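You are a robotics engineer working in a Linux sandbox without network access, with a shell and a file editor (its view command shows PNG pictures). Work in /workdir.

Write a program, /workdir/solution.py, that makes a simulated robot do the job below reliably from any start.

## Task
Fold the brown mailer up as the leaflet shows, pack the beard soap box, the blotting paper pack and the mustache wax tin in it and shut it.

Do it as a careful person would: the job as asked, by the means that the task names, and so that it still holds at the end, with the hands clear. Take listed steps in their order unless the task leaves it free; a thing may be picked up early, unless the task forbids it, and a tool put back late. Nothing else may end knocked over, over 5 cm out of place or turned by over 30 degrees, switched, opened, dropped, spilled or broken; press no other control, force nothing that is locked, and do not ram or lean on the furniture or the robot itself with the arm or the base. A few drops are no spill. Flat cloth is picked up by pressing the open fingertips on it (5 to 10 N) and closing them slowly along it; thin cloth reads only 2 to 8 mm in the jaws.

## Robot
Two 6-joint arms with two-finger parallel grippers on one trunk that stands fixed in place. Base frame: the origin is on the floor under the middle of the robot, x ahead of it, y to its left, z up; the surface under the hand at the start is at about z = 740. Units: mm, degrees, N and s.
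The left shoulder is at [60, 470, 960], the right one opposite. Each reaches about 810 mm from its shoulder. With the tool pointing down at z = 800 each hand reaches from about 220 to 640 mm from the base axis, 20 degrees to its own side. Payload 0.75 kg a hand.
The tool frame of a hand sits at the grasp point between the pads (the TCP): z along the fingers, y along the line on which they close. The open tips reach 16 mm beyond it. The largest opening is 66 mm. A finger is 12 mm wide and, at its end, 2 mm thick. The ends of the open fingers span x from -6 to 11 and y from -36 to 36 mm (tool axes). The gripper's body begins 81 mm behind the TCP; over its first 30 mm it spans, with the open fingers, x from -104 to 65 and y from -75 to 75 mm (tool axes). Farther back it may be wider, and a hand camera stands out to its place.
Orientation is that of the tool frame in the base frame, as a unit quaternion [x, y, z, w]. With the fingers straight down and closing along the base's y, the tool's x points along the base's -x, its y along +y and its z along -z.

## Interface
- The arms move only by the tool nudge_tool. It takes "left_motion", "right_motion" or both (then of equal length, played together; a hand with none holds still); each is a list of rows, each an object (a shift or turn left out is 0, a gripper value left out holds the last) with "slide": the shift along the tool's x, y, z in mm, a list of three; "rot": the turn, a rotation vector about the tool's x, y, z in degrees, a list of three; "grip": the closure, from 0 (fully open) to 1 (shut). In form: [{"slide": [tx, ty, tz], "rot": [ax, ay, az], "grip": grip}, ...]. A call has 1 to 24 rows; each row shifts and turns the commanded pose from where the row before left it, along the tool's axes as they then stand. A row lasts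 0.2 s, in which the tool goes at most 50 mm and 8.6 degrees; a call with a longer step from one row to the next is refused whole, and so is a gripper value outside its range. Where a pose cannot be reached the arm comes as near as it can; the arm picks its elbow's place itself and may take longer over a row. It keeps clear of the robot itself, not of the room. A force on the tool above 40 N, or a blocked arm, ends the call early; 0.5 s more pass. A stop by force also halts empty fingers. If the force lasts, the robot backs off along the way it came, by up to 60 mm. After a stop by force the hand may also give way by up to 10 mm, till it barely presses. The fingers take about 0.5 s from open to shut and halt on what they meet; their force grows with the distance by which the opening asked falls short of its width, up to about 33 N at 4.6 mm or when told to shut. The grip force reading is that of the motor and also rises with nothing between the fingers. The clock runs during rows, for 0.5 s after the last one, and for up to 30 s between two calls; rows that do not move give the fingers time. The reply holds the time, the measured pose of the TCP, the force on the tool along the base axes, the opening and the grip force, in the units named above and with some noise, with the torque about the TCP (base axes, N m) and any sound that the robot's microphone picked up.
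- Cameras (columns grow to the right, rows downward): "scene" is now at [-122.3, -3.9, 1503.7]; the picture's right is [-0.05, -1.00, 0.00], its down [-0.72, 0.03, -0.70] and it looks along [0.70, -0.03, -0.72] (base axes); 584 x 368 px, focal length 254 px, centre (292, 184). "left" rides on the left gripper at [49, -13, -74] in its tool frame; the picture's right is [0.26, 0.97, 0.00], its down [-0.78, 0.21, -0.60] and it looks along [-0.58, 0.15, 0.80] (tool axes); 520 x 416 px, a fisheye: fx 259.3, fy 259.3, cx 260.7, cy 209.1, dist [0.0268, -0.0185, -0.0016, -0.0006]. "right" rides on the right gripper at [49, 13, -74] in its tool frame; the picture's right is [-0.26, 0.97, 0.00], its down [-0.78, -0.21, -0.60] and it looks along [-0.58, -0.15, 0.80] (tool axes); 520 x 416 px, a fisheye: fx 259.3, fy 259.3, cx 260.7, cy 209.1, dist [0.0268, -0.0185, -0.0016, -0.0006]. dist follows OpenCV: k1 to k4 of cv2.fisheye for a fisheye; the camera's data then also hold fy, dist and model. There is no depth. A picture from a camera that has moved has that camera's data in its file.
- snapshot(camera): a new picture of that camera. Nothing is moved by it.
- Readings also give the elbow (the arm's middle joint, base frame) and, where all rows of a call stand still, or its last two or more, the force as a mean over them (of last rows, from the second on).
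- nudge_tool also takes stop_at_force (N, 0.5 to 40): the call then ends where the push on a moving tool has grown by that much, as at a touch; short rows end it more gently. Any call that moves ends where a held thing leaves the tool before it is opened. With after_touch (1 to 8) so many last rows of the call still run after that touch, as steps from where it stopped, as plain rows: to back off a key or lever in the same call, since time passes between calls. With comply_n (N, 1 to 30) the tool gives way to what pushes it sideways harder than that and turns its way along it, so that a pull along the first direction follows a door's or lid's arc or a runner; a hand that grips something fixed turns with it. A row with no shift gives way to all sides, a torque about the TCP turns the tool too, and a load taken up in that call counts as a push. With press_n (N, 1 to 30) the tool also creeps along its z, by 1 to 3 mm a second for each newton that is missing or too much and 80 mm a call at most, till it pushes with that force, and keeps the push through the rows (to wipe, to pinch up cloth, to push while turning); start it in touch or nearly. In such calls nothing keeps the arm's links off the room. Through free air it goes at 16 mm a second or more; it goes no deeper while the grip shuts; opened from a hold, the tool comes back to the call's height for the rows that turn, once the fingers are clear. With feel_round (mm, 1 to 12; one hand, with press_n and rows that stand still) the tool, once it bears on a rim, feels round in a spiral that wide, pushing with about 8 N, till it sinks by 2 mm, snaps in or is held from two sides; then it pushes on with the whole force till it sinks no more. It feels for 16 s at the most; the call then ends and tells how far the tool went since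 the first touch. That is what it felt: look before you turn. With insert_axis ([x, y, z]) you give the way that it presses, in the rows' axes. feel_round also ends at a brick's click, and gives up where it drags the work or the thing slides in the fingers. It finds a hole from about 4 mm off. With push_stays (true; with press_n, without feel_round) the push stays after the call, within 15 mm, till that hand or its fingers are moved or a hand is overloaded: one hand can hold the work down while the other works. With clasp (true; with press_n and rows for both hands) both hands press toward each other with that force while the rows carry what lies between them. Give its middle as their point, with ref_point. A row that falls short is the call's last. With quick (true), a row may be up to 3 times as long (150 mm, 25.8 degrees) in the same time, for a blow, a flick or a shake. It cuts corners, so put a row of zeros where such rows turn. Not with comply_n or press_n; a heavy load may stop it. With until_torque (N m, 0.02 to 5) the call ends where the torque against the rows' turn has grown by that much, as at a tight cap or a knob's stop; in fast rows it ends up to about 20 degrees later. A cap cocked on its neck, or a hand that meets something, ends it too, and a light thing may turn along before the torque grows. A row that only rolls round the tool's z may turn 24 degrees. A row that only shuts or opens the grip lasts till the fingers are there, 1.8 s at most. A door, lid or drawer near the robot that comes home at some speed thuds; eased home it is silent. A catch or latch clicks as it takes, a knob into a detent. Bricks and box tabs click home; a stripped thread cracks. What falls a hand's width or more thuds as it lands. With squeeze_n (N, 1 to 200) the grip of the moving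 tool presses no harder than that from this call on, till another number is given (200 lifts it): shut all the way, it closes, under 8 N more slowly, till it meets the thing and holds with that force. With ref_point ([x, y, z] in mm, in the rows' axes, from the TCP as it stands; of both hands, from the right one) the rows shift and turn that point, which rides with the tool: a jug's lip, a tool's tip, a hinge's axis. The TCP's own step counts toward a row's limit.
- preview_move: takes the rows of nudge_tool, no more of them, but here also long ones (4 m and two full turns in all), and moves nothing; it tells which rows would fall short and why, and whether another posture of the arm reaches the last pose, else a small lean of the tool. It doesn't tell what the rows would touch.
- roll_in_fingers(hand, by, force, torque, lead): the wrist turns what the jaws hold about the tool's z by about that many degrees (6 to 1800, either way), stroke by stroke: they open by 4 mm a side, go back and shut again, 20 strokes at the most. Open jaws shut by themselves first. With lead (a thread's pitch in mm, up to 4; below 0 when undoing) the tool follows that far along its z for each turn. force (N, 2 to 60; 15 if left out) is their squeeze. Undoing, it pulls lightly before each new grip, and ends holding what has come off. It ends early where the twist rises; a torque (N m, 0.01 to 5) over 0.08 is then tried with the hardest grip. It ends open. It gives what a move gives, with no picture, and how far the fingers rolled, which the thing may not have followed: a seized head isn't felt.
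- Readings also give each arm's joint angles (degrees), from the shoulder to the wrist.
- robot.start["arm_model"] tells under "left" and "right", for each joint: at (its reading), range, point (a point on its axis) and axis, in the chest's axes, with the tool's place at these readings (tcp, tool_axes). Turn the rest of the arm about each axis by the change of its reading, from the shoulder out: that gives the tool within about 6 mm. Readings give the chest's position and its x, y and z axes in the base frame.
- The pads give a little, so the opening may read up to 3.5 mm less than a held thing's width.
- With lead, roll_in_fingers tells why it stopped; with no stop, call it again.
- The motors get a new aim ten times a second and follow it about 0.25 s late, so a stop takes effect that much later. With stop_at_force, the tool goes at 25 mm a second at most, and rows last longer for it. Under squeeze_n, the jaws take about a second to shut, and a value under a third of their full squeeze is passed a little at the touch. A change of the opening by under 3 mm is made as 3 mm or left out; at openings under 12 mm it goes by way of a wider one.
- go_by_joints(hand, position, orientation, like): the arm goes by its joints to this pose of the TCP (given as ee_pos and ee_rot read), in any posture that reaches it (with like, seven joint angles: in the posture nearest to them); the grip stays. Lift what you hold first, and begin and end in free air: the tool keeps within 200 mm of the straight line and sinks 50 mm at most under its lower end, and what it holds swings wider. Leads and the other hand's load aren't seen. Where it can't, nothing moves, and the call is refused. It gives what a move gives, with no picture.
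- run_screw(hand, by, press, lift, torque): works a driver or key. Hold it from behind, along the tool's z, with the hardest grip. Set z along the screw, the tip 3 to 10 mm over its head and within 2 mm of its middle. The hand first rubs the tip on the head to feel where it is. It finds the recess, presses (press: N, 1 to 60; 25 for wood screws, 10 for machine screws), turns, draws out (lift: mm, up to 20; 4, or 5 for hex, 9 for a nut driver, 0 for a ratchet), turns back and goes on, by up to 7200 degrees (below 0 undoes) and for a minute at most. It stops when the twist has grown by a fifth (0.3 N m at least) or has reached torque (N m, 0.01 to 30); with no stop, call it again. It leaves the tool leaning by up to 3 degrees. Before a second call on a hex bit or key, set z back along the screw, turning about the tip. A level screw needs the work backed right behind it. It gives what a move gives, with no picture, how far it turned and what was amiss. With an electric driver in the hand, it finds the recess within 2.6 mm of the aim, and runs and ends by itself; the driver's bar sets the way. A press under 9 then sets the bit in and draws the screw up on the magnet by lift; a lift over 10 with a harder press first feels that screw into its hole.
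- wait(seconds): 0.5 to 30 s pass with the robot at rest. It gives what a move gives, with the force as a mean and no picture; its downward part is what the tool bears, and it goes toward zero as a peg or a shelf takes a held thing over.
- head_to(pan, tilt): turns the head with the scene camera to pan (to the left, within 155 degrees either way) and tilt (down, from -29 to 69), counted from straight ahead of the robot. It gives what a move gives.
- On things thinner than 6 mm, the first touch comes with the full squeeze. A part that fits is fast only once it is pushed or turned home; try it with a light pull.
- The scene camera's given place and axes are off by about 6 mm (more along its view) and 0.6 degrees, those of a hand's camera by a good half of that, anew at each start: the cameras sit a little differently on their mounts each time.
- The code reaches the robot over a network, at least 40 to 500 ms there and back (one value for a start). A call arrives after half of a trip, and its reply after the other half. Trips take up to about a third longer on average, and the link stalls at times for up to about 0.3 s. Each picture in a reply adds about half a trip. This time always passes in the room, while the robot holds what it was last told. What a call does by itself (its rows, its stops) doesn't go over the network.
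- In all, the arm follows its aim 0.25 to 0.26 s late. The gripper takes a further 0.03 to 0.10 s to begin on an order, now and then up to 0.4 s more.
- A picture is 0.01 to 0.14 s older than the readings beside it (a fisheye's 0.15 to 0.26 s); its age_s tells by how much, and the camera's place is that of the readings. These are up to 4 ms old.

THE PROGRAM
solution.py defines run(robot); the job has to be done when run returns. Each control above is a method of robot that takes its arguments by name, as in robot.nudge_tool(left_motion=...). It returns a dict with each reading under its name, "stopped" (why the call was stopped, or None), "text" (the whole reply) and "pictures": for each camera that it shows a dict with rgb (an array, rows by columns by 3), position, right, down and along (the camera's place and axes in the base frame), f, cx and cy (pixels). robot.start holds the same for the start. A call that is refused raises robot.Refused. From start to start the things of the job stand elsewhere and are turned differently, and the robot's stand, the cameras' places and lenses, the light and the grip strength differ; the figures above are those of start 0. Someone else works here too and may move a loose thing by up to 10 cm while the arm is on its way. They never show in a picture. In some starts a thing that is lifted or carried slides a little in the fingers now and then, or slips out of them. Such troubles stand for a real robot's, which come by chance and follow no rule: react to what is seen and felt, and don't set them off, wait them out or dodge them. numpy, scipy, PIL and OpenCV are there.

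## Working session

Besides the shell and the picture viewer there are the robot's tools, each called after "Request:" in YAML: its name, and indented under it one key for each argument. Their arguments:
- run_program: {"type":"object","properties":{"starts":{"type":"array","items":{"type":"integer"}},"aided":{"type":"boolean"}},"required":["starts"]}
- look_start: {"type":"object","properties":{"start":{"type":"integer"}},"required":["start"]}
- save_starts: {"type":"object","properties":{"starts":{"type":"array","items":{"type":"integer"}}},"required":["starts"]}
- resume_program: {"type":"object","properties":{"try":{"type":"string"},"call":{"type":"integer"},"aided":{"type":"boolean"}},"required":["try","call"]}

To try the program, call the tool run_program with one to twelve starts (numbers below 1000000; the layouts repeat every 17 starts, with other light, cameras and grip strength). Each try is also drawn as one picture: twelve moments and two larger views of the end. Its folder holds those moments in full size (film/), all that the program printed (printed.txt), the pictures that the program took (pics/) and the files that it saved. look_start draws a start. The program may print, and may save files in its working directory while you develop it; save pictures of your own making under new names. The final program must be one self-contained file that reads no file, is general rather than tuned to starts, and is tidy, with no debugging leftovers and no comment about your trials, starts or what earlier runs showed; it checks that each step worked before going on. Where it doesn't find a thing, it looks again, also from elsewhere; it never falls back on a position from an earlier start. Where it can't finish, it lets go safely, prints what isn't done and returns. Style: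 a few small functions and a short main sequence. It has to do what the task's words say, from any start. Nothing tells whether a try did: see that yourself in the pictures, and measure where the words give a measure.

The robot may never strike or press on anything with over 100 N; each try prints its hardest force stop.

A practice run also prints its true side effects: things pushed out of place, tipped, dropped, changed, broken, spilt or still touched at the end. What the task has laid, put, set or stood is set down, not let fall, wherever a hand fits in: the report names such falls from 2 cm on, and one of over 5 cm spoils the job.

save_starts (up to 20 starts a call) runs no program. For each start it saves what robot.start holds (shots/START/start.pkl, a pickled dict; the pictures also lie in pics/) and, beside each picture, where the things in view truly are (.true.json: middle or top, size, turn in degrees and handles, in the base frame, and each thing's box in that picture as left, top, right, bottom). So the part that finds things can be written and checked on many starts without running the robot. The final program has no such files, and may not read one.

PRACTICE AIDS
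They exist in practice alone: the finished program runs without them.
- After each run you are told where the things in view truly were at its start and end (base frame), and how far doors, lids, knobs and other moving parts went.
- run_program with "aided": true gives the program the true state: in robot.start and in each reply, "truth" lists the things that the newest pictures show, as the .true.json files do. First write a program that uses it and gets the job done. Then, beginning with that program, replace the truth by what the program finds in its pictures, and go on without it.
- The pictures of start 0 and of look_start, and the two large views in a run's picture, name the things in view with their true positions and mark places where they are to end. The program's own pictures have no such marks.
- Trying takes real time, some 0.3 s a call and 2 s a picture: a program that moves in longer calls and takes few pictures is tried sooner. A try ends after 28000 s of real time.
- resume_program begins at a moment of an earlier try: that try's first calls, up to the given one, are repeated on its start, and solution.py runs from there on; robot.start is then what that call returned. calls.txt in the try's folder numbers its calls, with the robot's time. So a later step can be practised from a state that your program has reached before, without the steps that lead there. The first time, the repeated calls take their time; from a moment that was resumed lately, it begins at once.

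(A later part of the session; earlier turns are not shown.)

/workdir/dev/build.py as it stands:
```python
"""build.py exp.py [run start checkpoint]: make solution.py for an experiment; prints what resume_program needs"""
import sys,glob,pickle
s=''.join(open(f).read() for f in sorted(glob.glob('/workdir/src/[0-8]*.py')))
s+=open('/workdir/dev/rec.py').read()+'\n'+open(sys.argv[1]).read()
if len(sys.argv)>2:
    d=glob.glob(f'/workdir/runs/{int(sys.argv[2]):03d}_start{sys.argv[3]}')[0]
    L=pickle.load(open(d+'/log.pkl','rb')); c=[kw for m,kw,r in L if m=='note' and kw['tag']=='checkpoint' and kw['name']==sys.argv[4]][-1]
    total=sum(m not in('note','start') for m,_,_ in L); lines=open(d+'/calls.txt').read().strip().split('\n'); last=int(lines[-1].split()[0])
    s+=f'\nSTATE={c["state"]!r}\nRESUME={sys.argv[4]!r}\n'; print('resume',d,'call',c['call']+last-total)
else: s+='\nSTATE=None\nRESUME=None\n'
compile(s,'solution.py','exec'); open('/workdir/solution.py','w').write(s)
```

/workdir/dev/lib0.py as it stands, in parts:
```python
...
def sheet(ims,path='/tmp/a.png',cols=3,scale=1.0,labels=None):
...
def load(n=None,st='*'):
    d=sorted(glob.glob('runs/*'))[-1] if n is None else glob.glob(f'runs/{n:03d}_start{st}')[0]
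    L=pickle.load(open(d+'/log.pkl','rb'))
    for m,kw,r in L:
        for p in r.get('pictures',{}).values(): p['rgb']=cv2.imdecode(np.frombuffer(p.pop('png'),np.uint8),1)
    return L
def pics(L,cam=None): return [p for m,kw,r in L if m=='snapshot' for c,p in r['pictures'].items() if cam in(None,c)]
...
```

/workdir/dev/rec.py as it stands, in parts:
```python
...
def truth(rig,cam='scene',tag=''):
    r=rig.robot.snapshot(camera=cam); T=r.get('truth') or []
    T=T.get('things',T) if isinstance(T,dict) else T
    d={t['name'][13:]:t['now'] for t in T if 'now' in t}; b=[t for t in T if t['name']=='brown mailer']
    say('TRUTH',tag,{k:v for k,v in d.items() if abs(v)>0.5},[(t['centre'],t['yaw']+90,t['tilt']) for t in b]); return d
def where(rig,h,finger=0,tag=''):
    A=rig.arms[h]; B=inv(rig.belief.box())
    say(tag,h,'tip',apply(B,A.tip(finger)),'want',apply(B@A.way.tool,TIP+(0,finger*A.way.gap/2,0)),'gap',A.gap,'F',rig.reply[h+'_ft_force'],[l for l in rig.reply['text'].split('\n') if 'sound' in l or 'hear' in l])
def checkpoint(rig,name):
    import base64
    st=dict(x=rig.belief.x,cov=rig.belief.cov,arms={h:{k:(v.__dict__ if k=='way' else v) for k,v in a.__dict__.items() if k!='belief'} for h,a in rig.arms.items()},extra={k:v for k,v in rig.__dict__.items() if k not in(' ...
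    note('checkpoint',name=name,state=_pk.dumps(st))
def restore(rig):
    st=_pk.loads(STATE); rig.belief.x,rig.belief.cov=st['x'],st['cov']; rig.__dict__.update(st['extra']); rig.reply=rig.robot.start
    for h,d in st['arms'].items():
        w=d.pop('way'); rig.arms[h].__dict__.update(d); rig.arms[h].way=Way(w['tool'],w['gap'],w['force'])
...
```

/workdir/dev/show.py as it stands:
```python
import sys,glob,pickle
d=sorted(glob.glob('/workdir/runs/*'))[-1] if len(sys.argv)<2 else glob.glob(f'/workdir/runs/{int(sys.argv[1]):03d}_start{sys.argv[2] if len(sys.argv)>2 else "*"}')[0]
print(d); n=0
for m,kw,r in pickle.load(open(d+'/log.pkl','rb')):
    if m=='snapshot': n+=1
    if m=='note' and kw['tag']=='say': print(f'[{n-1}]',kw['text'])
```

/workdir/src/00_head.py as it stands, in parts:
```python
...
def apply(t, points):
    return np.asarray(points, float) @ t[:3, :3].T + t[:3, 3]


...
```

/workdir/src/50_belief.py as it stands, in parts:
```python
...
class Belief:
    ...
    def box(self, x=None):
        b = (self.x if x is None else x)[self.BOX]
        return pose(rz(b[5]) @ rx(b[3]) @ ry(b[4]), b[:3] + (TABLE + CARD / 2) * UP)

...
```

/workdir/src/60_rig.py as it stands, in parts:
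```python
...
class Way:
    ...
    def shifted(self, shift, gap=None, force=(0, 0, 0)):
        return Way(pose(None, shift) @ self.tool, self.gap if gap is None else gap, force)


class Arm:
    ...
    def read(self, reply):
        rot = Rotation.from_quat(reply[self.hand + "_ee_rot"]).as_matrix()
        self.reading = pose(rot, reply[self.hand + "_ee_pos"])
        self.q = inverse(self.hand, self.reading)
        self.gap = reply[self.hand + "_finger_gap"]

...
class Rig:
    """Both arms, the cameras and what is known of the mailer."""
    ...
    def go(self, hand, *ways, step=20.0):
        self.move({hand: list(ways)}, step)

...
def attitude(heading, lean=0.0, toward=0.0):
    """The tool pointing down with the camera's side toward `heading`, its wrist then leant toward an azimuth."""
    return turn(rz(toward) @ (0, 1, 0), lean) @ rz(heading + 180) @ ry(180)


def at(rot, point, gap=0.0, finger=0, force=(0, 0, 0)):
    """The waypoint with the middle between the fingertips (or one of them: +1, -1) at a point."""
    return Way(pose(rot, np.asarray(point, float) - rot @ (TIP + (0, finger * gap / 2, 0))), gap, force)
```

```bash
cd /workdir; python dev/show.py; tail -3 $(ls -d runs/* | tail -1)/printed.txt
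```

```text
/workdir/runs/008_start15
[-1]  right tip [  0.7 -20.1   2.4] want [  0.  -20.    1.6] gap 0.0 F [-3.8, -6.7, 13.3] []
[-1]  left tip [  0.5 245.4   9.9] want [  0.  245.    8.6] gap 66.0 F [1.3, 0.6, -3.1] []
[-1]  left tip [  0.7 240.    3.4] want [ -0.  240.    4.6] gap 66.0 F [-1.4, 1.2, 2.5] []
[-1]  left tip [  1.  239.8   3.2] want [ -0.  239.5   4. ] gap 66.0 F [-0.4, 0.3, 1.6] []
[-1]  left tip [  0.8 239.4   2.1] want [  0.  239.    3.4] gap 66.0 F [-0.4, -0.2, 1.8] []
[-1]  left tip [  0.8 239.    1.7] want [  0.  238.5   2.8] gap 66.0 F [-0.3, 1.7, 2.8] []
[-1]  left tip [  1.  238.8   1.7] want [ -0.  238.    2.2] gap 65.8 F [-2.2, 3.2, 5.2] []
[-1]  left tip [  2.4 232.2   4. ] want [  0.  232.    2.7] gap 66.0 F [-0.3, 0.2, -2.8] []
[-1]  left tip [  2.  229.1   4.2] want [  0.  229.    2.7] gap 66.0 F [-0.7, 0.9, -2.5] []
[-1]  left tip [  1.4 226.9   1.6] want [  0.  226.    2.7] gap 66.0 F [-2.0, 0.4, 0.8] []
[-1]  left tip [  2.1 225.6   1.7] want [  0.  223.    2.7] gap 66.0 F [-1.8, 2.7, 2.6] []
[-1]  left tip [  5.  225.4   1.5] want [ -0.  220.    2.7] gap 66.0 F [-1.9, 8.1, 6.6] []
[0] TRUTH  {} [([319.0, -6.0, 741.0], 4.0, 0)]
[0]  left tip [  8.  225.1   1.5] want [ -0.  216.    2.7] gap 66.0 F [-1.7, 12.1, 7.9] []
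[0]  left tip [ 12.7 222.9   1.5] want [ -0.  210.    2.7] gap 66.0 F [-1.5, 14.1, 10.1] []
[1] TRUTH  {} [([320.0, -9.0, 741.0], 4.0, 0)]
[1]  left tip [ 13.4 218.    1.3] want [ -0.  204.    2.7] gap 66.0 F [-1.8, 14.0, 10.3] []
[1]  left tip [ 13.6 211.6   1.3] want [  0.  198.    2.7] gap 66.0 F [-2.1, 14.7, 9.5] []
[2] TRUTH  {} [([324.0, -20.0, 741.0], 4.0, 0)]
[2]  left tip [ 12.1 209.4   4.9] want [ -0.  195.    8.6] gap 66.0 F [-1.5, 12.3, -3.4] []
[3] TRUTH  {'left inner wall': 1.2, 'left wall top': 0.9} [([324.0, -21.0, 741.0], 4.0, 0)]
[3]  left tip [ 12.4 203.8  27.5] want [  0.  190.   28.6] gap 66.0 F [1.2, 11.9, 1.3] []
[4] TRUTH  {'left inner wall': 12.3, 'left wall top': 10.8} [([324.0, -22.0, 741.0], 4.0, 0)]
[4]  left tip [ 10.8 184.9  52.6] want [ -0.  180.   48.6] gap 66.0 F [1.1, 4.4, 0.8] []
[5] TRUTH  {'left inner wall': 38.5, 'left wall top': 12.9} [([324.0, -22.0, 741.0], 4.0, 0)]
```

```bash
cd /workdir; python -c "
exec(open('dev/lib.py').read())
L=load(8,15); P=pics(L)
sheet([p['rgb'][130:416,100:500] for p in P],cols=3,scale=1.3)"
```

```text
(no output)
```

View /tmp/a.png

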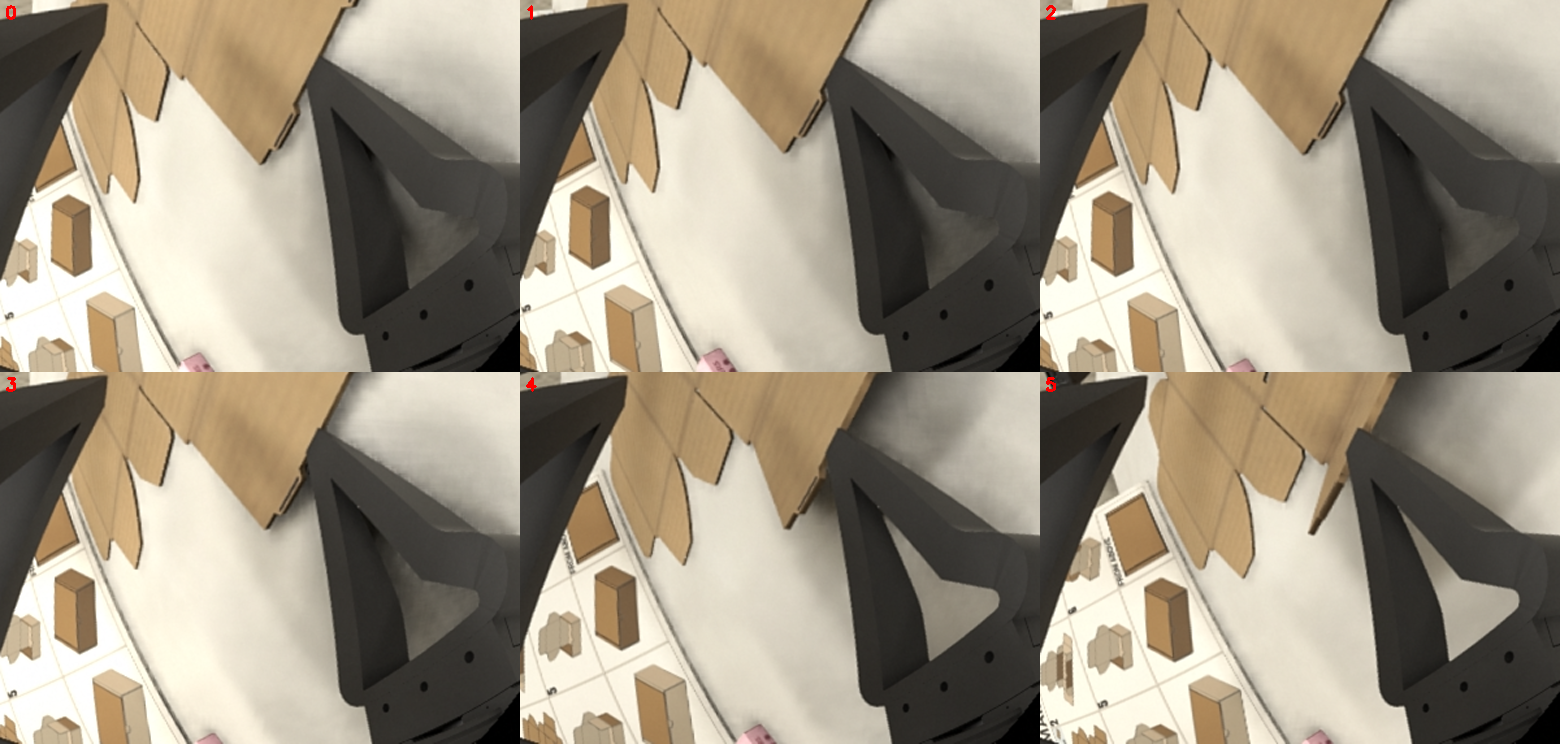

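```bash
cd /workdir; cat > dev/e4.py <<'E'
def main(robot):
    rig=Rig(robot); restore(rig); B=rig.belief.box()
    Rb=B[:3,:3]; P=lambda u,v,z: apply(B,(u,v,z))
    sc=Rb@attitude(180,59,90); fg=1; h='left'
    W=lambda v,z,lean=59,f=(0,0,0): at(Rb@attitude(180,lean,90),P(0,v,z),66,fg,Rb@np.array(f,float))
    rig.go(h,W(230,2.2),W(225,2.0),step=2); where(rig,h,fg)
    rig.go(h,W(225,2.0,f=(0,-3,0)),step=2); where(rig,h,fg)
    def arc(a,f=2): 
        d=np.array([np.cos(np.radians(a)),np.sin(np.radians(a))]); return W(160+65*d[0],1.5+65*d[1],f=(0,-f*d[0],-f*d[1]))
    for a in (10,20,30,45,60):
        rig.go(h,arc(a),step=3); where(rig,h,fg); truth(rig,'scene',a)
    checkpoint(rig,'a60')
    rig.go(h,W(230,80),step=5); truth(rig,'scene','released'); robot.wait(seconds=10); truth(rig,'scene','10 s'); truth(rig,'left')
    checkpoint(rig,'rel')
E
python dev/build.py dev/e4.py 8 15 down
```

```text
resume /workdir/runs/008_start15 call 31
```

Request:
resume_program:
  try: "008_start15"
  call: 31
  aided: true

```text
start 15: the program ran to its end; ended at 84 s after 17 calls; force stops 0; side effects: worder box is still touched; picture: runs/009_start15/film.png
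truly, at the start (base frame, mm): brown mailer middle [318.0, -7.0, 741.0], turned -86.0 degrees; beard soap box middle [407.0, 363.0, 750.0], turned -117.0 degrees; brown mailer inside top [322.0, -7.0, 743.0], turned -86.0 degrees; blotting paper pack middle [553.0, 312.0, 749.0], turned 105.0 degrees; mustache wax tin middle [384.0, -289.0, 749.0], turned -163.0 degrees; brown mailer left inner wall middle [305.0, 186.0, 741.0], turned to 0.0 degrees (shut 90.0, open 0.0); brown mailer left wall top middle [307.0, 152.0, 741.0], turned to 0.0 degrees (shut 90.0, open 0.0); brown mailer right front ear middle [239.0, -128.0, 741.0], turned to -0.0 degrees (shut 90.0, open 0.0); brown mailer right outer wall middle [326.0, -132.0, 741.0], turned to -0.0 degrees (shut 90.0, open 0.0); brown mailer left back ear middle [397.0, 113.0, 741.0], turned to 0.0 degrees (shut 90.0, open 0.0); brown mailer front wall middle [230.0, -13.0, 741.0], turned to 0.0 degrees (shut 90.0, open 0.0); brown mailer left outer wall middle [309.0, 117.0, 741.0], turned to -0.0 degrees (shut 90.0, open 0.0); brown mailer right wall top middle [328.0, -167.0, 741.0], turned to 0.0 degrees (shut 90.0, open 0.0); brown mailer right inner wall middle [331.0, -201.0, 741.0], turned to 0.0 degrees (shut 90.0, open 0.0); brown mailer right back ear middle [412.0, -116.0, 741.0], turned to 0.0 degrees (shut 90.0, open 0.0); brown mailer left lid wing middle [485.0, 109.0, 741.0], turned to 0.0 degrees (shut 90.0, open 0.0)
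truly, at the end (base frame, mm): brown mailer middle [319.0, -6.0, 741.0], turned -86.0 degrees; beard soap box middle [407.0, 363.0, 750.0], turned -117.0 degrees; brown mailer inside top [323.0, -5.0, 743.0], turned -86.0 degrees; blotting paper pack middle [553.0, 312.0, 749.0], turned 105.0 degrees; mustache wax tin middle [384.0, -289.0, 749.0], turned -163.0 degrees; brown mailer back wall middle [407.0, 0.0, 742.0], turned to 0.0 degrees (shut 90.0, open 0.0); brown mailer front wall middle [232.0, -11.0, 742.0], turned to 0.0 degrees (shut 90.0, open 0.0); brown mailer right outer wall middle [327.0, -130.0, 741.0], turned to 0.0 degrees (shut 90.0, open 0.0); brown mailer left inner wall middle [306.0, 186.0, 753.0], turned to 13.0 degrees (shut 90.0, open 0.0); brown mailer right back ear middle [413.0, -115.0, 742.0], turned to 0.0 degrees (shut 90.0, open 0.0); brown mailer right front ear middle [240.0, -126.0, 742.0], turned to 0.0 degrees (shut 90.0, open 0.0); brown mailer right wall top middle [330.0, -165.0, 742.0], turned to -0.0 degrees (shut 90.0, open 0.0); brown mailer left wall top middle [308.0, 154.0, 742.0], turned to 6.6 degrees (shut 90.0, open 0.0); brown mailer left outer wall middle [311.0, 119.0, 742.0], turned to 0.0 degrees (shut 90.0, open 0.0); brown mailer right inner wall middle [332.0, -199.0, 742.0], turned to -0.0 degrees (shut 90.0, open 0.0); brown mailer left back ear middle [398.0, 115.0, 742.0], turned to 0.0 degrees (shut 90.0, open 0.0)
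truly, parts that move: brown mailer left inner wall turns from 90 (shut) to 0 (open) degrees: 0 at the start, 0 to 36.6 on the way, 13 at the end; brown mailer left wall top turns from 90 (shut) to 0 (open) degrees: 0 at the start, 0 to 23.7 on the way, 6.6 at the end; brown mailer right front ear turns from 90 (shut) to 0 (open) degrees: -0 at the start, -0 to -0 on the way, 0 at the end; brown mailer right outer wall turns from 90 (shut) to 0 (open) degrees: -0 at the start, -0 to -0 on the way, 0 at the end; brown mailer left back ear turns from 90 (shut) to 0 (open) degrees: 0 at the start, 0 to 0 on the way, 0 at the end; brown mailer front wall turns from 90 (shut) to 0 (open) degrees: 0 at the start, 0 to 0 on the way, 0 at the end; brown mailer left outer wall turns from 90 (shut) to 0 (open) degrees: -0 at the start, -0 to 4.1 on the way, 0 at the end; brown mailer right wall top turns from 90 (shut) to 0 (open) degrees: 0 at the start, 0 to 0 on the way, -0 at the end
```

```bash
cd /workdir; python dev/show.py; tail -3 $(ls -d runs/* | tail -1)/printed.txt
```

```text
/workdir/runs/009_start15
[-1]  left tip [  5.4 230.7   1.6] want [ -0. 225.   2.] gap 65.1 F [-2.5, 3.1, 0.9] []
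[-1]  left tip [  3.4 225.2   1.7] want [ -0. 225.   2.] gap 66.0 F [-0.7, 6.0, 4.2] []
[-1]  left tip [  0.2 224.3  13.8] want [  0.  224.   12.8] gap 66.0 F [1.0, 2.7, -2.8] []
[0] TRUTH 10 {'left inner wall': 2.0, 'left wall top': 2.2, 'left outer wall': 2.9} [([319.0, -6.0, 741.0], 4.0, 0)]
[0]  left tip [  0.4 222.3  23.7] want [ -0.  221.1  23.7] gap 66.0 F [1.8, 3.4, -2.6] []
[1] TRUTH 20 {'left inner wall': 5.3, 'left wall top': 5.6, 'left outer wall': 4.0} [([319.0, -6.0, 741.0], 4.0, 0)]
[1]  left tip [  0.3 219.3  32.8] want [ -0.  216.3  34. ] gap 66.0 F [1.6, 4.8, -1.7] []
[2] TRUTH 30 {'left inner wall': 9.5, 'left wall top': 9.7, 'left outer wall': 4.1} [([319.0, -6.0, 741.0], 4.0, 0)]
[2]  left tip [  0.7 207.4  47.1] want [  0.  206.   47.5] gap 66.0 F [-1.4, 5.0, -0.6] []
[3] TRUTH 45 {'left inner wall': 22.1, 'left wall top': 21.7} [([319.0, -6.0, 741.0], 4.0, 0)]
[3]  left tip [  1.  193.4  58.1] want [  0.  192.5  57.8] gap 66.0 F [-2.4, 3.8, -0.2] []
[4] TRUTH 60 {'left inner wall': 36.6, 'left wall top': 23.7} [([319.0, -6.0, 741.0], 4.0, 0)]
[5] TRUTH released {'left inner wall': 13.0, 'left wall top': 6.5} [([319.0, -6.0, 741.0], 4.0, 0)]
[6] TRUTH 10 s {'left inner wall': 13.0, 'left wall top': 6.6} [([319.0, -6.0, 741.0], 4.0, 0)]
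[7] TRUTH  {'left inner wall': 13.0, 'left wall top': 6.6} [([319.0, -6.0, 741.0], 4.0, 0)]
```

```bash
cd /workdir; cat > dev/e5.py <<'E'
def main(robot):
    rig=Rig(robot); restore(rig); B=rig.belief.box()
    Rb=B[:3,:3]; P=lambda u,v,z: apply(B,(u,v,z)); h='left'
    W=lambda v,z,lean=59,gap=0: at(Rb@attitude(180,lean,90),P(0,v,z),gap)
    rig.go(h,W(250,80,59,66),W(250,80),W(250,80),W(240,8),W(215,8),step=10)
    for v,z in ((190,40),(165,50),(140,60),(115,70),(90,75),(65,70)):
        rig.go(h,W(v+25,z-12),W(v,z),step=6); truth(rig,'scene',f'at {v}'); where(rig,h)
        rig.go(h,W(v+50,z-25),step=6); truth(rig,'scene','released')
    checkpoint(rig,'end')
E
python dev/build.py dev/e5.py 9 15 rel
```

```text
resume /workdir/runs/009_start15 call 48
```

Request:
resume_program:
  try: "009_start15"
  call: 48
  aided: true

```text
start 15: the program ran to its end; ended at 89 s after 1 calls; force stops 1, the hardest at 58 N; side effects: worder box is still touched; picture: runs/010_start15/film.png
truly, at the start (base frame, mm): brown mailer middle [318.0, -7.0, 741.0], turned -86.0 degrees; beard soap box middle [407.0, 363.0, 750.0], turned -117.0 degrees; brown mailer inside top [322.0, -7.0, 743.0], turned -86.0 degrees; blotting paper pack middle [553.0, 312.0, 749.0], turned 105.0 degrees; mustache wax tin middle [384.0, -289.0, 749.0], turned -163.0 degrees; brown mailer left inner wall middle [305.0, 186.0, 741.0], turned to 0.0 degrees (shut 90.0, open 0.0); brown mailer left wall top middle [307.0, 152.0, 741.0], turned to 0.0 degrees (shut 90.0, open 0.0); brown mailer right front ear middle [239.0, -128.0, 741.0], turned to -0.0 degrees (shut 90.0, open 0.0); brown mailer right outer wall middle [326.0, -132.0, 741.0], turned to -0.0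 degrees (shut 90.0, open 0.0); brown mailer left back ear middle [397.0, 113.0, 741.0], turned to 0.0 degrees (shut 90.0, open 0.0); brown mailer front wall middle [230.0, -13.0, 741.0], turned to 0.0 degrees (shut 90.0, open 0.0); brown mailer left outer wall middle [309.0, 117.0, 741.0], turned to -0.0 degrees (shut 90.0, open 0.0); brown mailer right wall top middle [328.0, -167.0, 741.0], turned to 0.0 degrees (shut 90.0, open 0.0); brown mailer right inner wall middle [331.0, -201.0, 741.0], turned to 0.0 degrees (shut 90.0, open 0.0); brown mailer right back ear middle [412.0, -116.0, 741.0], turned to 0.0 degrees (shut 90.0, open 0.0); brown mailer left lid wing middle [485.0, 109.0, 741.0], turned to 0.0 degrees (shut 90.0, open 0.0)
truly, at the end (base frame, mm): brown mailer middle [319.0, -5.0, 741.0], turned -86.0 degrees; beard soap box middle [407.0, 363.0, 750.0], turned -117.0 degrees; brown mailer inside top [323.0, -5.0, 743.0], turned -86.0 degrees; blotting paper pack middle [553.0, 312.0, 749.0], turned 105.0 degrees; mustache wax tin middle [384.0, -289.0, 749.0], turned -163.0 degrees; brown mailer left inner wall middle [307.0, 187.0, 753.0], turned to 13.0 degrees (shut 90.0, open 0.0); brown mailer back wall middle [407.0, 1.0, 742.0], turned to 0.0 degrees (shut 90.0, open 0.0); brown mailer front wall middle [232.0, -11.0, 742.0], turned to 0.0 degrees (shut 90.0, open 0.0); brown mailer left wall top middle [309.0, 154.0, 742.0], turned to 6.6 degrees (shut 90.0, open 0.0); brown mailer right outer wall middle [327.0, -130.0, 742.0], turned to 0.0 degrees (shut 90.0, open 0.0); brown mailer right back ear middle [413.0, -114.0, 742.0], turned to 0.0 degrees (shut 90.0, open 0.0); brown mailer right front ear middle [240.0, -126.0, 742.0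], turned to 0.0 degrees (shut 90.0, open 0.0); brown mailer left outer wall middle [311.0, 120.0, 742.0], turned to 0.0 degrees (shut 90.0, open 0.0); brown mailer right wall top middle [330.0, -165.0, 742.0], turned to -0.0 degrees (shut 90.0, open 0.0); brown mailer left back ear middle [398.0, 115.0, 742.0], turned to 0.0 degrees (shut 90.0, open 0.0); brown mailer right inner wall middle [332.0, -199.0, 742.0], turned to -0.0 degrees (shut 90.0, open 0.0)
truly, parts that move: brown mailer left inner wall turns from 90 (shut) to 0 (open) degrees: 0 at the start, 0 to 36.6 on the way, 13 at the end; brown mailer left wall top turns from 90 (shut) to 0 (open) degrees: 0 at the start, 0 to 23.7 on the way, 6.6 at the end; brown mailer right front ear turns from 90 (shut) to 0 (open) degrees: -0 at the start, -0 to -0 on the way, 0 at the end; brown mailer right outer wall turns from 90 (shut) to 0 (open) degrees: -0 at the start, -0 to -0 on the way, 0 at the end; brown mailer left back ear turns from 90 (shut) to 0 (open) degrees: 0 at the start, 0 to 0 on the way, 0 at the end; brown mailer front wall turns from 90 (shut) to 0 (open) degrees: 0 at the start, 0 to 0 on the way, 0 at the end; brown mailer left outer wall turns from 90 (shut) to 0 (open) degrees: -0 at the start, -0 to 4.1 on the way, 0 at the end; brown mailer right wall top turns from 90 (shut) to 0 (open) degrees: 0 at the start, 0 to 0 on the way, -0 at the end
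Traceback (most recent call last):
  File "solution.py", line 754, in run
    try: main(r)
         ~~~~^^^
  File "solution.py", line 762, in main
    rig.go(h,W(250,80,59,66),W(250,80),W(250,80),W(240,8),W(215,8),step=10)
    ~~~~~~^^^^^^^^^^^^^^^^^^^^^^^^^^^^^^^^^^^^^^^^^^^^^^^^^^^^^^^^^^^^^^^^^
  File "solution.py", line 637, in go
    self.move({hand: list(ways)}, step)
    ~~~~~~~~~^^^^^^^^^^^^^^^^^^^^^^^^^^
  File "solution.py", line 730, in _move
    try: _mv(s,paths,*a,**k)
         ~~~^^^^^^^^^^^^^^^^
  File "solution.py", line 628, in move
    raise Unfinished(f"a move was stopped: {self.reply['stopped']}")
<run_path>.Unfinished: a move was stopped: stopped in row 17 (left hand): the force on the tool passed its limit at 58 N (the readings are from after the stop); the commanded pose is now the measured one
```

```bash
cd /workdir; python dev/show.py; tail -3 $(ls -d runs/* | tail -1)/printed.txt
```

```text
/workdir/runs/010_start15
  File "solution.py", line 628, in move
    raise Unfinished(f"a move was stopped: {self.reply['stopped']}")
<run_path>.Unfinished: a move was stopped: stopped in row 17 (left hand): the force on the tool passed its limit at 58 N (the readings are from after the stop); the commanded pose is now the measured one
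```

```bash
cd /workdir; sed -i 's/lean=59,gap=0/lean=45,gap=0/; s/W(240,8),W(215,8),step=10/W(240,7),W(222,7),step=10/' dev/e5.py; python dev/build.py dev/e5.py 9 15 rel
```

```text
resume /workdir/runs/009_start15 call 48
```

Request:
resume_program:
  try: "009_start15"
  call: 48
  aided: true

```text
start 15: the program ran to its end; ended at 131 s after 25 calls; force stops 0; side effects: worder box is still touched; worder box left roll is still touched; picture: runs/011_start15/film.png
truly, at the start (base frame, mm): brown mailer middle [318.0, -7.0, 741.0], turned -86.0 degrees; beard soap box middle [407.0, 363.0, 750.0], turned -117.0 degrees; brown mailer inside top [322.0, -7.0, 743.0], turned -86.0 degrees; blotting paper pack middle [553.0, 312.0, 749.0], turned 105.0 degrees; mustache wax tin middle [384.0, -289.0, 749.0], turned -163.0 degrees; brown mailer left inner wall middle [305.0, 186.0, 741.0], turned to 0.0 degrees (shut 90.0, open 0.0); brown mailer left wall top middle [307.0, 152.0, 741.0], turned to 0.0 degrees (shut 90.0, open 0.0); brown mailer right front ear middle [239.0, -128.0, 741.0], turned to -0.0 degrees (shut 90.0, open 0.0); brown mailer right outer wall middle [326.0, -132.0, 741.0], turned to -0.0 degrees (shut 90.0, open 0.0); brown mailer left back ear middle [397.0, 113.0, 741.0], turned to 0.0 degrees (shut 90.0, open 0.0); brown mailer front wall middle [230.0, -13.0, 741.0], turned to 0.0 degrees (shut 90.0, open 0.0); brown mailer left outer wall middle [309.0, 117.0, 741.0], turned to -0.0 degrees (shut 90.0, open 0.0); brown mailer right wall top middle [328.0, -167.0, 741.0], turned to 0.0 degrees (shut 90.0, open 0.0); brown mailer right inner wall middle [331.0, -201.0, 741.0], turned to 0.0 degrees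 (shut 90.0, open 0.0); brown mailer right back ear middle [412.0, -116.0, 741.0], turned to 0.0 degrees (shut 90.0, open 0.0); brown mailer left lid wing middle [485.0, 109.0, 741.0], turned to 0.0 degrees (shut 90.0, open 0.0)
truly, at the end (base frame, mm): brown mailer middle [321.0, -7.0, 741.0], turned -87.0 degrees; beard soap box middle [407.0, 363.0, 750.0], turned -117.0 degrees; brown mailer inside top [325.0, -7.0, 743.0], turned -87.0 degrees; blotting paper pack middle [553.0, 312.0, 749.0], turned 105.0 degrees; mustache wax tin middle [384.0, -289.0, 749.0], turned -163.0 degrees; brown mailer left wall top middle [314.0, 111.0, 803.0], turned to 0.6 degrees (shut 90.0, open 0.0); brown mailer left outer wall middle [315.0, 98.0, 771.0], turned to 68.0 degrees (shut 90.0, open 0.0); brown mailer left inner wall middle [314.0, 115.0, 837.0], turned to 16.5 degrees (shut 90.0, open 0.0); brown mailer back wall middle [409.0, -2.0, 742.0], turned to 0.0 degrees (shut 90.0, open 0.0); brown mailer front wall middle [234.0, -12.0, 742.0], turned to 0.1 degrees (shut 90.0, open 0.0); brown mailer right outer wall middle [329.0, -132.0, 742.0], turned to 0.0 degrees (shut 90.0, open 0.0); brown mailer left front ear middle [228.0, 103.0, 742.0], turned to 0.0 degrees (shut 90.0, open 0.0); brown mailer left back ear middle [401.0, 113.0, 742.0], turned to 0.0 degrees (shut 90.0, open 0.0); brown mailer right back ear middle [415.0, -117.0, 742.0], turned to 0.0 degrees (shut 90.0, open 0.0); brown mailer right front ear middle [242.0, -127.0, 742.0], turned to 0.0 degrees (shut 90.0, open 0.0); brown mailer right wall top middle [331.0, -166.0, 742.0], turned to -0.0 degrees (shut 90.0, open 0.0)
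truly, parts that move: brown mailer left inner wall turns from 90 (shut) to 0 (open) degrees: 0 at the start, 0 to 35.4 on the way, 16.5 at the end; brown mailer left wall top turns from 90 (shut) to 0 (open) degrees: 0 at the start, 0 to 22.6 on the way, 0.6 at the end; brown mailer right front ear turns from 90 (shut) to 0 (open) degrees: -0 at the start, -0 to -0 on the way, 0 at the end; brown mailer right outer wall turns from 90 (shut) to 0 (open) degrees: -0 at the start, -0 to -0 on the way, 0 at the end; brown mailer left back ear turns from 90 (shut) to 0 (open) degrees: 0 at the start, 0 to 0 on the way, 0 at the end; brown mailer front wall turns from 90 (shut) to 0 (open) degrees: 0 at the start, 0 to 0.1 on the way, 0.1 at the end; brown mailer left outer wall turns from 90 (shut) to 0 (open) degrees: -0 at the start, -0 to 112.9 on the way, 68 at the end; brown mailer right wall top turns from 90 (shut) to 0 (open) degrees: 0 at the start, 0 to 0 on the way, -0 at the end
```

```bash
cd /workdir; python dev/show.py
```

```text
/workdir/runs/011_start15
[0] TRUTH at 190 {'left inner wall': 35.4, 'left wall top': 22.6, 'left outer wall': 2.0} [([319.0, -5.0, 741.0], 4.0, 0)]
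[0]  left tip [  3.9 190.5  41.7] want [  0. 190.  40.] gap 0.0 F [0.3, 3.0, -1.5] []
[1] TRUTH released {'left inner wall': 16.3, 'left wall top': 9.5, 'left outer wall': 0.8} [([319.0, -5.0, 741.0], 4.0, 0)]
[2] TRUTH at 165 {'left inner wall': 32.7, 'left wall top': 21.9, 'left outer wall': 21.8} [([319.0, -5.0, 741.0], 4.0, 0)]
[2]  left tip [  3.4 166.6  50.1] want [  0. 165.  50.] gap 0.0 F [0.0, 2.6, -1.8] []
[3] TRUTH released {'left inner wall': 16.8, 'left wall top': 9.7, 'left outer wall': 7.1} [([319.0, -5.0, 741.0], 4.0, 0)]
[4] TRUTH at 140 {'left inner wall': 19.5, 'left wall top': 13.3, 'left outer wall': 51.5} [([319.0, -5.0, 741.0], 4.0, 0)]
[4]  left tip [  2.9 140.5  60.8] want [  0. 140.  60.] gap 0.0 F [0.6, 2.1, -2.1] []
[5] TRUTH released {'left inner wall': 16.8, 'left wall top': 9.7, 'left outer wall': 22.7} [([319.0, -5.0, 741.0], 4.0, 0)]
[6] TRUTH at 115 {'left wall top': 12.2, 'left inner wall': 17.9, 'left outer wall': 74.5} [([319.0, -5.0, 741.0], 4.0, 0)]
[6]  left tip [  2.9 114.4  71.6] want [  0. 115.  70.] gap 0.0 F [0.7, 1.6, -2.1] []
[7] TRUTH released {'left inner wall': 16.9, 'left wall top': 9.8, 'left outer wall': 35.0} [([319.0, -5.0, 741.0], 4.0, 0)]
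[8] TRUTH at 90 {'left wall top': 9.9, 'left inner wall': 16.9, 'left outer wall': 92.7} [([319.0, -5.0, 741.0], 4.0, 0)]
[8]  left tip [ 2.4 88.3 78.9] want [ 0. 90. 75.] gap 0.0 F [-0.2, 1.4, -1.4] []
[9] TRUTH released {'left wall top': 18.0, 'left inner wall': 16.8, 'left outer wall': 49.2} [([319.0, -5.0, 741.0], 4.0, 0)]
[10] TRUTH at 65 {'left wall top': 0.6, 'left inner wall': 16.6, 'left outer wall': 112.9} [([321.0, -7.0, 741.0], 3.0, 0)]
[10]  left tip [ 1.7 65.2 69.4] want [ 0. 65. 70.] gap 0.0 F [-1.3, 2.3, 0.5] []
[11] TRUTH released {'left wall top': 0.6, 'left outer wall': 68.0, 'left inner wall': 16.5} [([321.0, -7.0, 741.0], 3.0, 0)]
```

```bash
cd /workdir; cat > dev/e6.py <<'E'
def main(robot):
    rig=Rig(robot); restore(rig); B=rig.belief.box()
    Rb=B[:3,:3]; P=lambda u,v,z: apply(B,(u,v,z)); h='left'
    def W(a,r=50):
        c,s=np.cos(np.radians(a)),np.sin(np.radians(a))
        return at(Rb@attitude(180,45,90),P(0,92+r*c+3*s,r*s-3*c),0)
    rig.go(h,W(50),W(30),step=10); truth(rig,'scene','released')
    for a,t in ((112,0.5),(112,10),(112,30),(112,30)):
        rig.go(h,W(60),W(80),W(100),W(a),step=10); robot.wait(seconds=t); truth(rig,'scene',f'held {t}')
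        rig.go(h,W(90),W(60),W(30),step=10); truth(rig,'scene','released')
    robot.wait(seconds=30); truth(rig,'scene','30 s later')
    checkpoint(rig,'end')
    rig.go('right',rig.arms['right'].way.shifted((0,0,20)),step=10)
    hold=Rb@attitude(180,40,-90)
    rig.go('right',at(hold,P(0,-80,20)),at(hold,P(0,-80,1.5),force=(0,0,-5)),step=10)
    for a,t in ((130,5),(145,5)):
        rig.go(h,W(60),W(80),W(100),W(115),W(a),step=10); robot.wait(seconds=t); truth(rig,'scene',f'held {t}'); where(rig,h)
        rig.go(h,W(115),W(90),W(60),W(30),step=10); truth(rig,'scene','released')
    checkpoint(rig,'end2')
E
python dev/build.py dev/e6.py 11 15 end
```

```text
resume /workdir/runs/011_start15 call 73
```

Request:
resume_program:
  try: "011_start15"
  call: 73
  aided: true

```text
start 15: the program ran to its end; ended at 290 s after 36 calls; force stops 0; side effects: worder box is still touched; picture: runs/012_start15/film.png
truly, at the start (base frame, mm): brown mailer middle [318.0, -7.0, 741.0], turned -86.0 degrees; beard soap box middle [407.0, 363.0, 750.0], turned -117.0 degrees; brown mailer inside top [322.0, -7.0, 743.0], turned -86.0 degrees; blotting paper pack middle [553.0, 312.0, 749.0], turned 105.0 degrees; mustache wax tin middle [384.0, -289.0, 749.0], turned -163.0 degrees; brown mailer left inner wall middle [305.0, 186.0, 741.0], turned to 0.0 degrees (shut 90.0, open 0.0); brown mailer left wall top middle [307.0, 152.0, 741.0], turned to 0.0 degrees (shut 90.0, open 0.0); brown mailer right front ear middle [239.0, -128.0, 741.0], turned to -0.0 degrees (shut 90.0, open 0.0); brown mailer right outer wall middle [326.0, -132.0, 741.0], turned to -0.0 degrees (shut 90.0, open 0.0); brown mailer left back ear middle [397.0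, 113.0, 741.0], turned to 0.0 degrees (shut 90.0, open 0.0); brown mailer front wall middle [230.0, -13.0, 741.0], turned to 0.0 degrees (shut 90.0, open 0.0); brown mailer left outer wall middle [309.0, 117.0, 741.0], turned to -0.0 degrees (shut 90.0, open 0.0); brown mailer right wall top middle [328.0, -167.0, 741.0], turned to 0.0 degrees (shut 90.0, open 0.0); brown mailer right inner wall middle [331.0, -201.0, 741.0], turned to 0.0 degrees (shut 90.0, open 0.0); brown mailer right back ear middle [412.0, -116.0, 741.0], turned to 0.0 degrees (shut 90.0, open 0.0); brown mailer left lid wing middle [485.0, 109.0, 741.0], turned to 0.0 degrees (shut 90.0, open 0.0)
truly, at the end (base frame, mm): brown mailer middle [325.0, -6.0, 741.0], turned -87.0 degrees; brown mailer inside top [329.0, -6.0, 743.0], turned -87.0 degrees; blotting paper pack middle [553.0, 312.0, 749.0], turned 105.0 degrees; mustache wax tin middle [384.0, -289.0, 749.0], turned -163.0 degrees; brown mailer right outer wall middle [331.0, -131.0, 742.0], turned to 0.0 degrees (shut 90.0, open 0.0); brown mailer left outer wall middle [320.0, 90.0, 773.0], turned to 83.9 degrees (shut 90.0, open 0.0); brown mailer left wall top middle [320.0, 94.0, 808.0], turned to 0.5 degrees (shut 90.0, open 0.0); brown mailer right wall top middle [333.0, -166.0, 742.0], turned to -0.0 degrees (shut 90.0, open 0.0); brown mailer left inner wall middle [320.0, 88.0, 841.0], turned to 16.2 degrees (shut 90.0, open 0.0); brown mailer right back ear middle [417.0, -117.0, 742.0], turned to 0.1 degrees (shut 90.0, open 0.0); brown mailer left front ear middle [232.0, 104.0, 742.0], turned to 0.0 degrees (shut 90.0, open 0.0); brown mailer right front ear middle [244.0, -126.0, 742.0], turned to 0.0 degrees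 (shut 90.0, open 0.0); brown mailer right inner wall middle [334.0, -200.0, 742.0], turned to -0.0 degrees (shut 90.0, open 0.0); brown mailer left back ear middle [405.0, 113.0, 742.0], turned to 0.0 degrees (shut 90.0, open 0.0); brown mailer back wall middle [413.0, -2.0, 741.0], turned to 0.0 degrees (shut 90.0, open 0.0); brown mailer front wall middle [237.0, -11.0, 742.0], turned to 0.0 degrees (shut 90.0, open 0.0)
truly, parts that move: brown mailer left inner wall turns from 90 (shut) to 0 (open) degrees: 0 at the start, 0 to 35.4 on the way, 16.2 at the end; brown mailer left wall top turns from 90 (shut) to 0 (open) degrees: 0 at the start, 0 to 22.6 on the way, 0.5 at the end; brown mailer right front ear turns from 90 (shut) to 0 (open) degrees: -0 at the start, -0 to -0 on the way, 0 at the end; brown mailer right outer wall turns from 90 (shut) to 0 (open) degrees: -0 at the start, -0 to 0.1 on the way, 0 at the end; brown mailer left back ear turns from 90 (shut) to 0 (open) degrees: 0 at the start, 0 to 0 on the way, 0 at the end; brown mailer front wall turns from 90 (shut) to 0 (open) degrees: 0 at the start, 0 to 0.1 on the way, 0 at the end; brown mailer left outer wall turns from 90 (shut) to 0 (open) degrees: -0 at the start, -0 to 141.9 on the way, 83.9 at the end; brown mailer right wall top turns from 90 (shut) to 0 (open) degrees: 0 at the start, 0 to 0 on the way, -0 at the end
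```

```bash
cd /workdir; python dev/show.py
```

```text
/workdir/runs/012_start15
[0] TRUTH released {'left wall top': 0.6, 'left outer wall': 56.8, 'left inner wall': 16.5} [([321.0, -7.0, 741.0], 3.0, 0)]
[1] TRUTH held 0.5 {'left wall top': 0.6, 'left outer wall': 113.5, 'left inner wall': 16.5} [([321.0, -7.0, 741.0], 3.0, 0)]
[2] TRUTH released {'left wall top': 0.6, 'left outer wall': 61.9, 'left inner wall': 16.4} [([321.0, -7.0, 741.0], 3.0, 0)]
[3] TRUTH held 10 {'left wall top': 0.6, 'left outer wall': 114.7, 'left inner wall': 16.4} [([321.0, -7.0, 741.0], 3.0, 0)]
[4] TRUTH released {'left wall top': 0.6, 'left outer wall': 66.2, 'left inner wall': 16.4} [([321.0, -7.0, 741.0], 3.0, 0)]
[5] TRUTH held 30 {'left outer wall': 115.4, 'left inner wall': 16.3} [([322.0, -6.0, 741.0], 3.0, 0)]
[6] TRUTH released {'left outer wall': 66.8, 'left inner wall': 16.3} [([322.0, -6.0, 741.0], 3.0, 0)]
[7] TRUTH held 30 {'left outer wall': 116.4, 'left inner wall': 16.3} [([322.0, -6.0, 741.0], 3.0, 0)]
[8] TRUTH released {'left outer wall': 67.4, 'left inner wall': 16.2} [([322.0, -6.0, 741.0], 3.0, 0)]
[9] TRUTH 30 s later {'left outer wall': 67.4, 'left inner wall': 16.2} [([322.0, -6.0, 741.0], 3.0, 0)]
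[10] TRUTH held 5 {'left outer wall': 132.2, 'left inner wall': 16.2} [([322.0, -6.0, 741.0], 3.0, 0)]
[10]  left tip [ 1.8 62.2 40.3] want [ 0.  62.2 40.2] gap 0.0 F [-1.5, 2.7, 1.4] []
[11] TRUTH released {'left outer wall': 77.0, 'left inner wall': 16.2} [([322.0, -5.0, 741.0], 3.0, 0)]
[12] TRUTH held 5 {'left outer wall': 141.9, 'left inner wall': 16.2} [([324.0, -7.0, 741.0], 3.0, 0)]
[12]  left tip [ 3.5 55.7 33. ] want [ 0.  52.8 31.1] gap 0.0 F [-6.4, 14.0, 11.7] []
[13] TRUTH released {'left outer wall': 83.9, 'left inner wall': 16.2} [([325.0, -6.0, 741.0], 3.0, 0)]
```

```bash
cd /workdir; cat > dev/e7.py <<'E'
def main(robot):
    rig=Rig(robot); restore(rig); rig.belief.x[rig.belief.BOX]=325,-5,0,0,0,3; B=rig.belief.box()
    Rb=B[:3,:3]; P=lambda u,v,z: apply(B,(u,v,z)); h='left'
    def W(a,r=110):
        c,s=np.cos(np.radians(a)),np.sin(np.radians(a))
        return at(Rb@attitude(180,max(0,min(60,90-a)),90),P(0,93+r*c-2*s,r*s+2*c),66,-1)
    w=rig.arms[h].way
    rig.go(h,w.shifted((0,60,30)),w.shifted((0,60,150),66),W(103,170),W(103),step=20); truth(rig,'scene','start')
    for a in (80,70,55,35,15):
        rig.go(h,*[W(b) for b in np.linspace(95,a,4)],step=15); robot.wait(seconds=5); truth(rig,'scene',f'held {a}'); where(rig,h,-1)
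        rig.go(h,*[W(b) for b in np.linspace(a,100,5)],step=15); truth(rig,'scene','released')
E
python dev/build.py dev/e7.py 12 15 end2
```

```text
resume /workdir/runs/012_start15 call 109
```

Request:
resume_program:
  try: "012_start15"
  call: 109
  aided: true

```text
start 15: the program ran to its end; ended at 344 s after 23 calls; force stops 1, the hardest at 55 N; side effects: worder box is still touched; worder box left inner is still touched; picture: runs/013_start15/film.png
truly, at the start (base frame, mm): brown mailer middle [318.0, -7.0, 741.0], turned -86.0 degrees; beard soap box middle [407.0, 363.0, 750.0], turned -117.0 degrees; brown mailer inside top [322.0, -7.0, 743.0], turned -86.0 degrees; blotting paper pack middle [553.0, 312.0, 749.0], turned 105.0 degrees; mustache wax tin middle [384.0, -289.0, 749.0], turned -163.0 degrees; brown mailer left inner wall middle [305.0, 186.0, 741.0], turned to 0.0 degrees (shut 90.0, open 0.0); brown mailer left wall top middle [307.0, 152.0, 741.0], turned to 0.0 degrees (shut 90.0, open 0.0); brown mailer right front ear middle [239.0, -128.0, 741.0], turned to -0.0 degrees (shut 90.0, open 0.0); brown mailer right outer wall middle [326.0, -132.0, 741.0], turned to -0.0 degrees (shut 90.0, open 0.0); brown mailer left back ear middle [397.0, 113.0, 741.0], turned to 0.0 degrees (shut 90.0, open 0.0); brown mailer front wall middle [230.0, -13.0, 741.0], turned to 0.0 degrees (shut 90.0, open 0.0); brown mailer left outer wall middle [309.0, 117.0, 741.0], turned to -0.0 degrees (shut 90.0, open 0.0); brown mailer right wall top middle [328.0, -167.0, 741.0], turned to 0.0 degrees (shut 90.0, open 0.0); brown mailer right inner wall middle [331.0, -201.0, 741.0], turned to 0.0 degrees (shut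 90.0, open 0.0); brown mailer right back ear middle [412.0, -116.0, 741.0], turned to 0.0 degrees (shut 90.0, open 0.0); brown mailer left lid wing middle [485.0, 109.0, 741.0], turned to 0.0 degrees (shut 90.0, open 0.0)
truly, at the end (base frame, mm): brown mailer middle [326.0, -5.0, 741.0], turned -87.0 degrees; beard soap box middle [407.0, 363.0, 750.0], turned -117.0 degrees; brown mailer inside top [330.0, -5.0, 743.0], turned -87.0 degrees; blotting paper pack middle [553.0, 312.0, 749.0], turned 105.0 degrees; mustache wax tin middle [384.0, -289.0, 749.0], turned -163.0 degrees; brown mailer right outer wall middle [332.0, -130.0, 742.0], turned to 0.0 degrees (shut 90.0, open 0.0); brown mailer left inner wall middle [316.0, 177.0, 788.0], turned to 12.1 degrees (shut 90.0, open 0.0); brown mailer left wall top middle [318.0, 149.0, 769.0], turned to -2.0 degrees (shut 90.0, open 0.0); brown mailer right wall top middle [334.0, -165.0, 742.0], turned to -0.0 degrees (shut 90.0, open 0.0); brown mailer right back ear middle [418.0, -115.0, 742.0], turned to 0.1 degrees (shut 90.0, open 0.0); brown mailer right front ear middle [245.0, -124.0, 742.0], turned to 0.0 degrees (shut 90.0, open 0.0); brown mailer left outer wall middle [319.0, 117.0, 755.0], turned to 24.8 degrees (shut 90.0, open 0.0); brown mailer right inner wall middle [335.0, -199.0, 742.0], turned to -0.0 degrees (shut 90.0, open 0.0); brown mailer back wall middle [414.0, 0.0, 741.0], turned to 0.0 degrees (shut 90.0, open 0.0); brown mailer front wall middle [238.0, -9.0, 742.0], turned to 0.0 degrees (shut 90.0, open 0.0); brown mailer left back ear middle [406.0, 114.0, 742.0], turned to 0.0 degrees (shut 90.0, open 0.0)
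truly, parts that move: brown mailer left inner wall turns from 90 (shut) to 0 (open) degrees: 0 at the start, 0 to 16.5 on the way, 12.1 at the end; brown mailer left wall top turns from 90 (shut) to 0 (open) degrees: 0 at the start, -2 to 0.6 on the way, -2 at the end; brown mailer right front ear turns from 90 (shut) to 0 (open) degrees: -0 at the start, -0 to -0 on the way, 0 at the end; brown mailer right outer wall turns from 90 (shut) to 0 (open) degrees: -0 at the start, -0 to 0.1 on the way, 0 at the end; brown mailer left back ear turns from 90 (shut) to 0 (open) degrees: 0 at the start, 0 to 0 on the way, 0 at the end; brown mailer front wall turns from 90 (shut) to 0 (open) degrees: 0 at the start, 0 to 0.1 on the way, 0 at the end; brown mailer left outer wall turns from 90 (shut) to 0 (open) degrees: -0 at the start, -0 to 141.9 on the way, 24.8 at the end; brown mailer right wall top turns from 90 (shut) to 0 (open) degrees: 0 at the start, 0 to 0 on the way, -0 at the end
Traceback (most recent call last):
  File "solution.py", line 754, in run
    try: main(r)
         ~~~~^^^
  File "solution.py", line 767, in main
    rig.go(h,*[W(b) for b in np.linspace(95,a,4)],step=15); robot.wait(seconds=5); truth(rig,'scene',f'held {a}'); where(rig,h,-1)
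    ~~~~~~^^^^^^^^^^^^^^^^^^^^^^^^^^^^^^^^^^^^^^^^^^^^^^^^
  File "solution.py", line 637, in go
    self.move({hand: list(ways)}, step)
    ~~~~~~~~~^^^^^^^^^^^^^^^^^^^^^^^^^^
  File "solution.py", line 730, in _move
    try: _mv(s,paths,*a,**k)
         ~~~^^^^^^^^^^^^^^^^
  File "solution.py", line 628, in move
    raise Unfinished(f"a move was stopped: {self.reply['stopped']}")
<run_path>.Unfinished: a move was stopped: stopped in row 13 (left hand): the force on the tool passed its limit at 55 N (the readings are from after the stop); the commanded pose is now the measured one
```

```bash
cd /workdir; python dev/show.py
```

```text
/workdir/runs/013_start15
[0] TRUTH start {'left inner wall': 16.2, 'left outer wall': 83.9} [([325.0, -6.0, 741.0], 3.0, 0)]
[1] TRUTH held 80 {'left inner wall': 16.0, 'left outer wall': 73.9} [([325.0, -6.0, 741.0], 3.0, 0)]
[1]  left tip [ -0.5 110.2 109.5] want [ -0.  110.1 108.7] gap 66.0 F [2.7, -2.0, -1.3] []
[2] TRUTH released {'left inner wall': 15.9, 'left outer wall': 73.8} [([325.0, -6.0, 741.0], 3.0, 0)]
[3] TRUTH held 70 {'left inner wall': 15.0, 'left outer wall': 65.0} [([325.0, -6.0, 741.0], 3.0, 0)]
[3]  left tip [ -1.  127.8 105.8] want [ -0.  128.7 104.1] gap 66.0 F [2.5, -2.8, -0.3] []
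[4] TRUTH released {'left inner wall': 15.0, 'left outer wall': 65.8} [([325.0, -6.0, 741.0], 3.0, 0)]
[5] TRUTH held 55 {'left inner wall': 13.7, 'left wall top': -0.7, 'left outer wall': 50.3} [([325.0, -6.0, 741.0], 3.0, 0)]
[5]  left tip [ -2.2 154.3  91.4] want [ -0.  154.5  91.3] gap 66.0 F [0.8, -0.2, 0.7] []
[6] TRUTH released {'left inner wall': 13.7, 'left wall top': -0.7, 'left outer wall': 65.7} [([325.0, -5.0, 741.0], 3.0, 0)]
[7] TRUTH held 35 {'left inner wall': 12.3, 'left wall top': -1.8, 'left outer wall': 30.5} [([325.0, -5.0, 741.0], 3.0, 0)]
[7]  left tip [ -1.6 181.4  63.1] want [ -0.  182.   64.7] gap 66.0 F [0.7, -0.3, 0.9] []
[8] TRUTH released {'left inner wall': 13.8, 'left outer wall': 65.6} [([325.0, -5.0, 741.0], 3.0, 0)]
```

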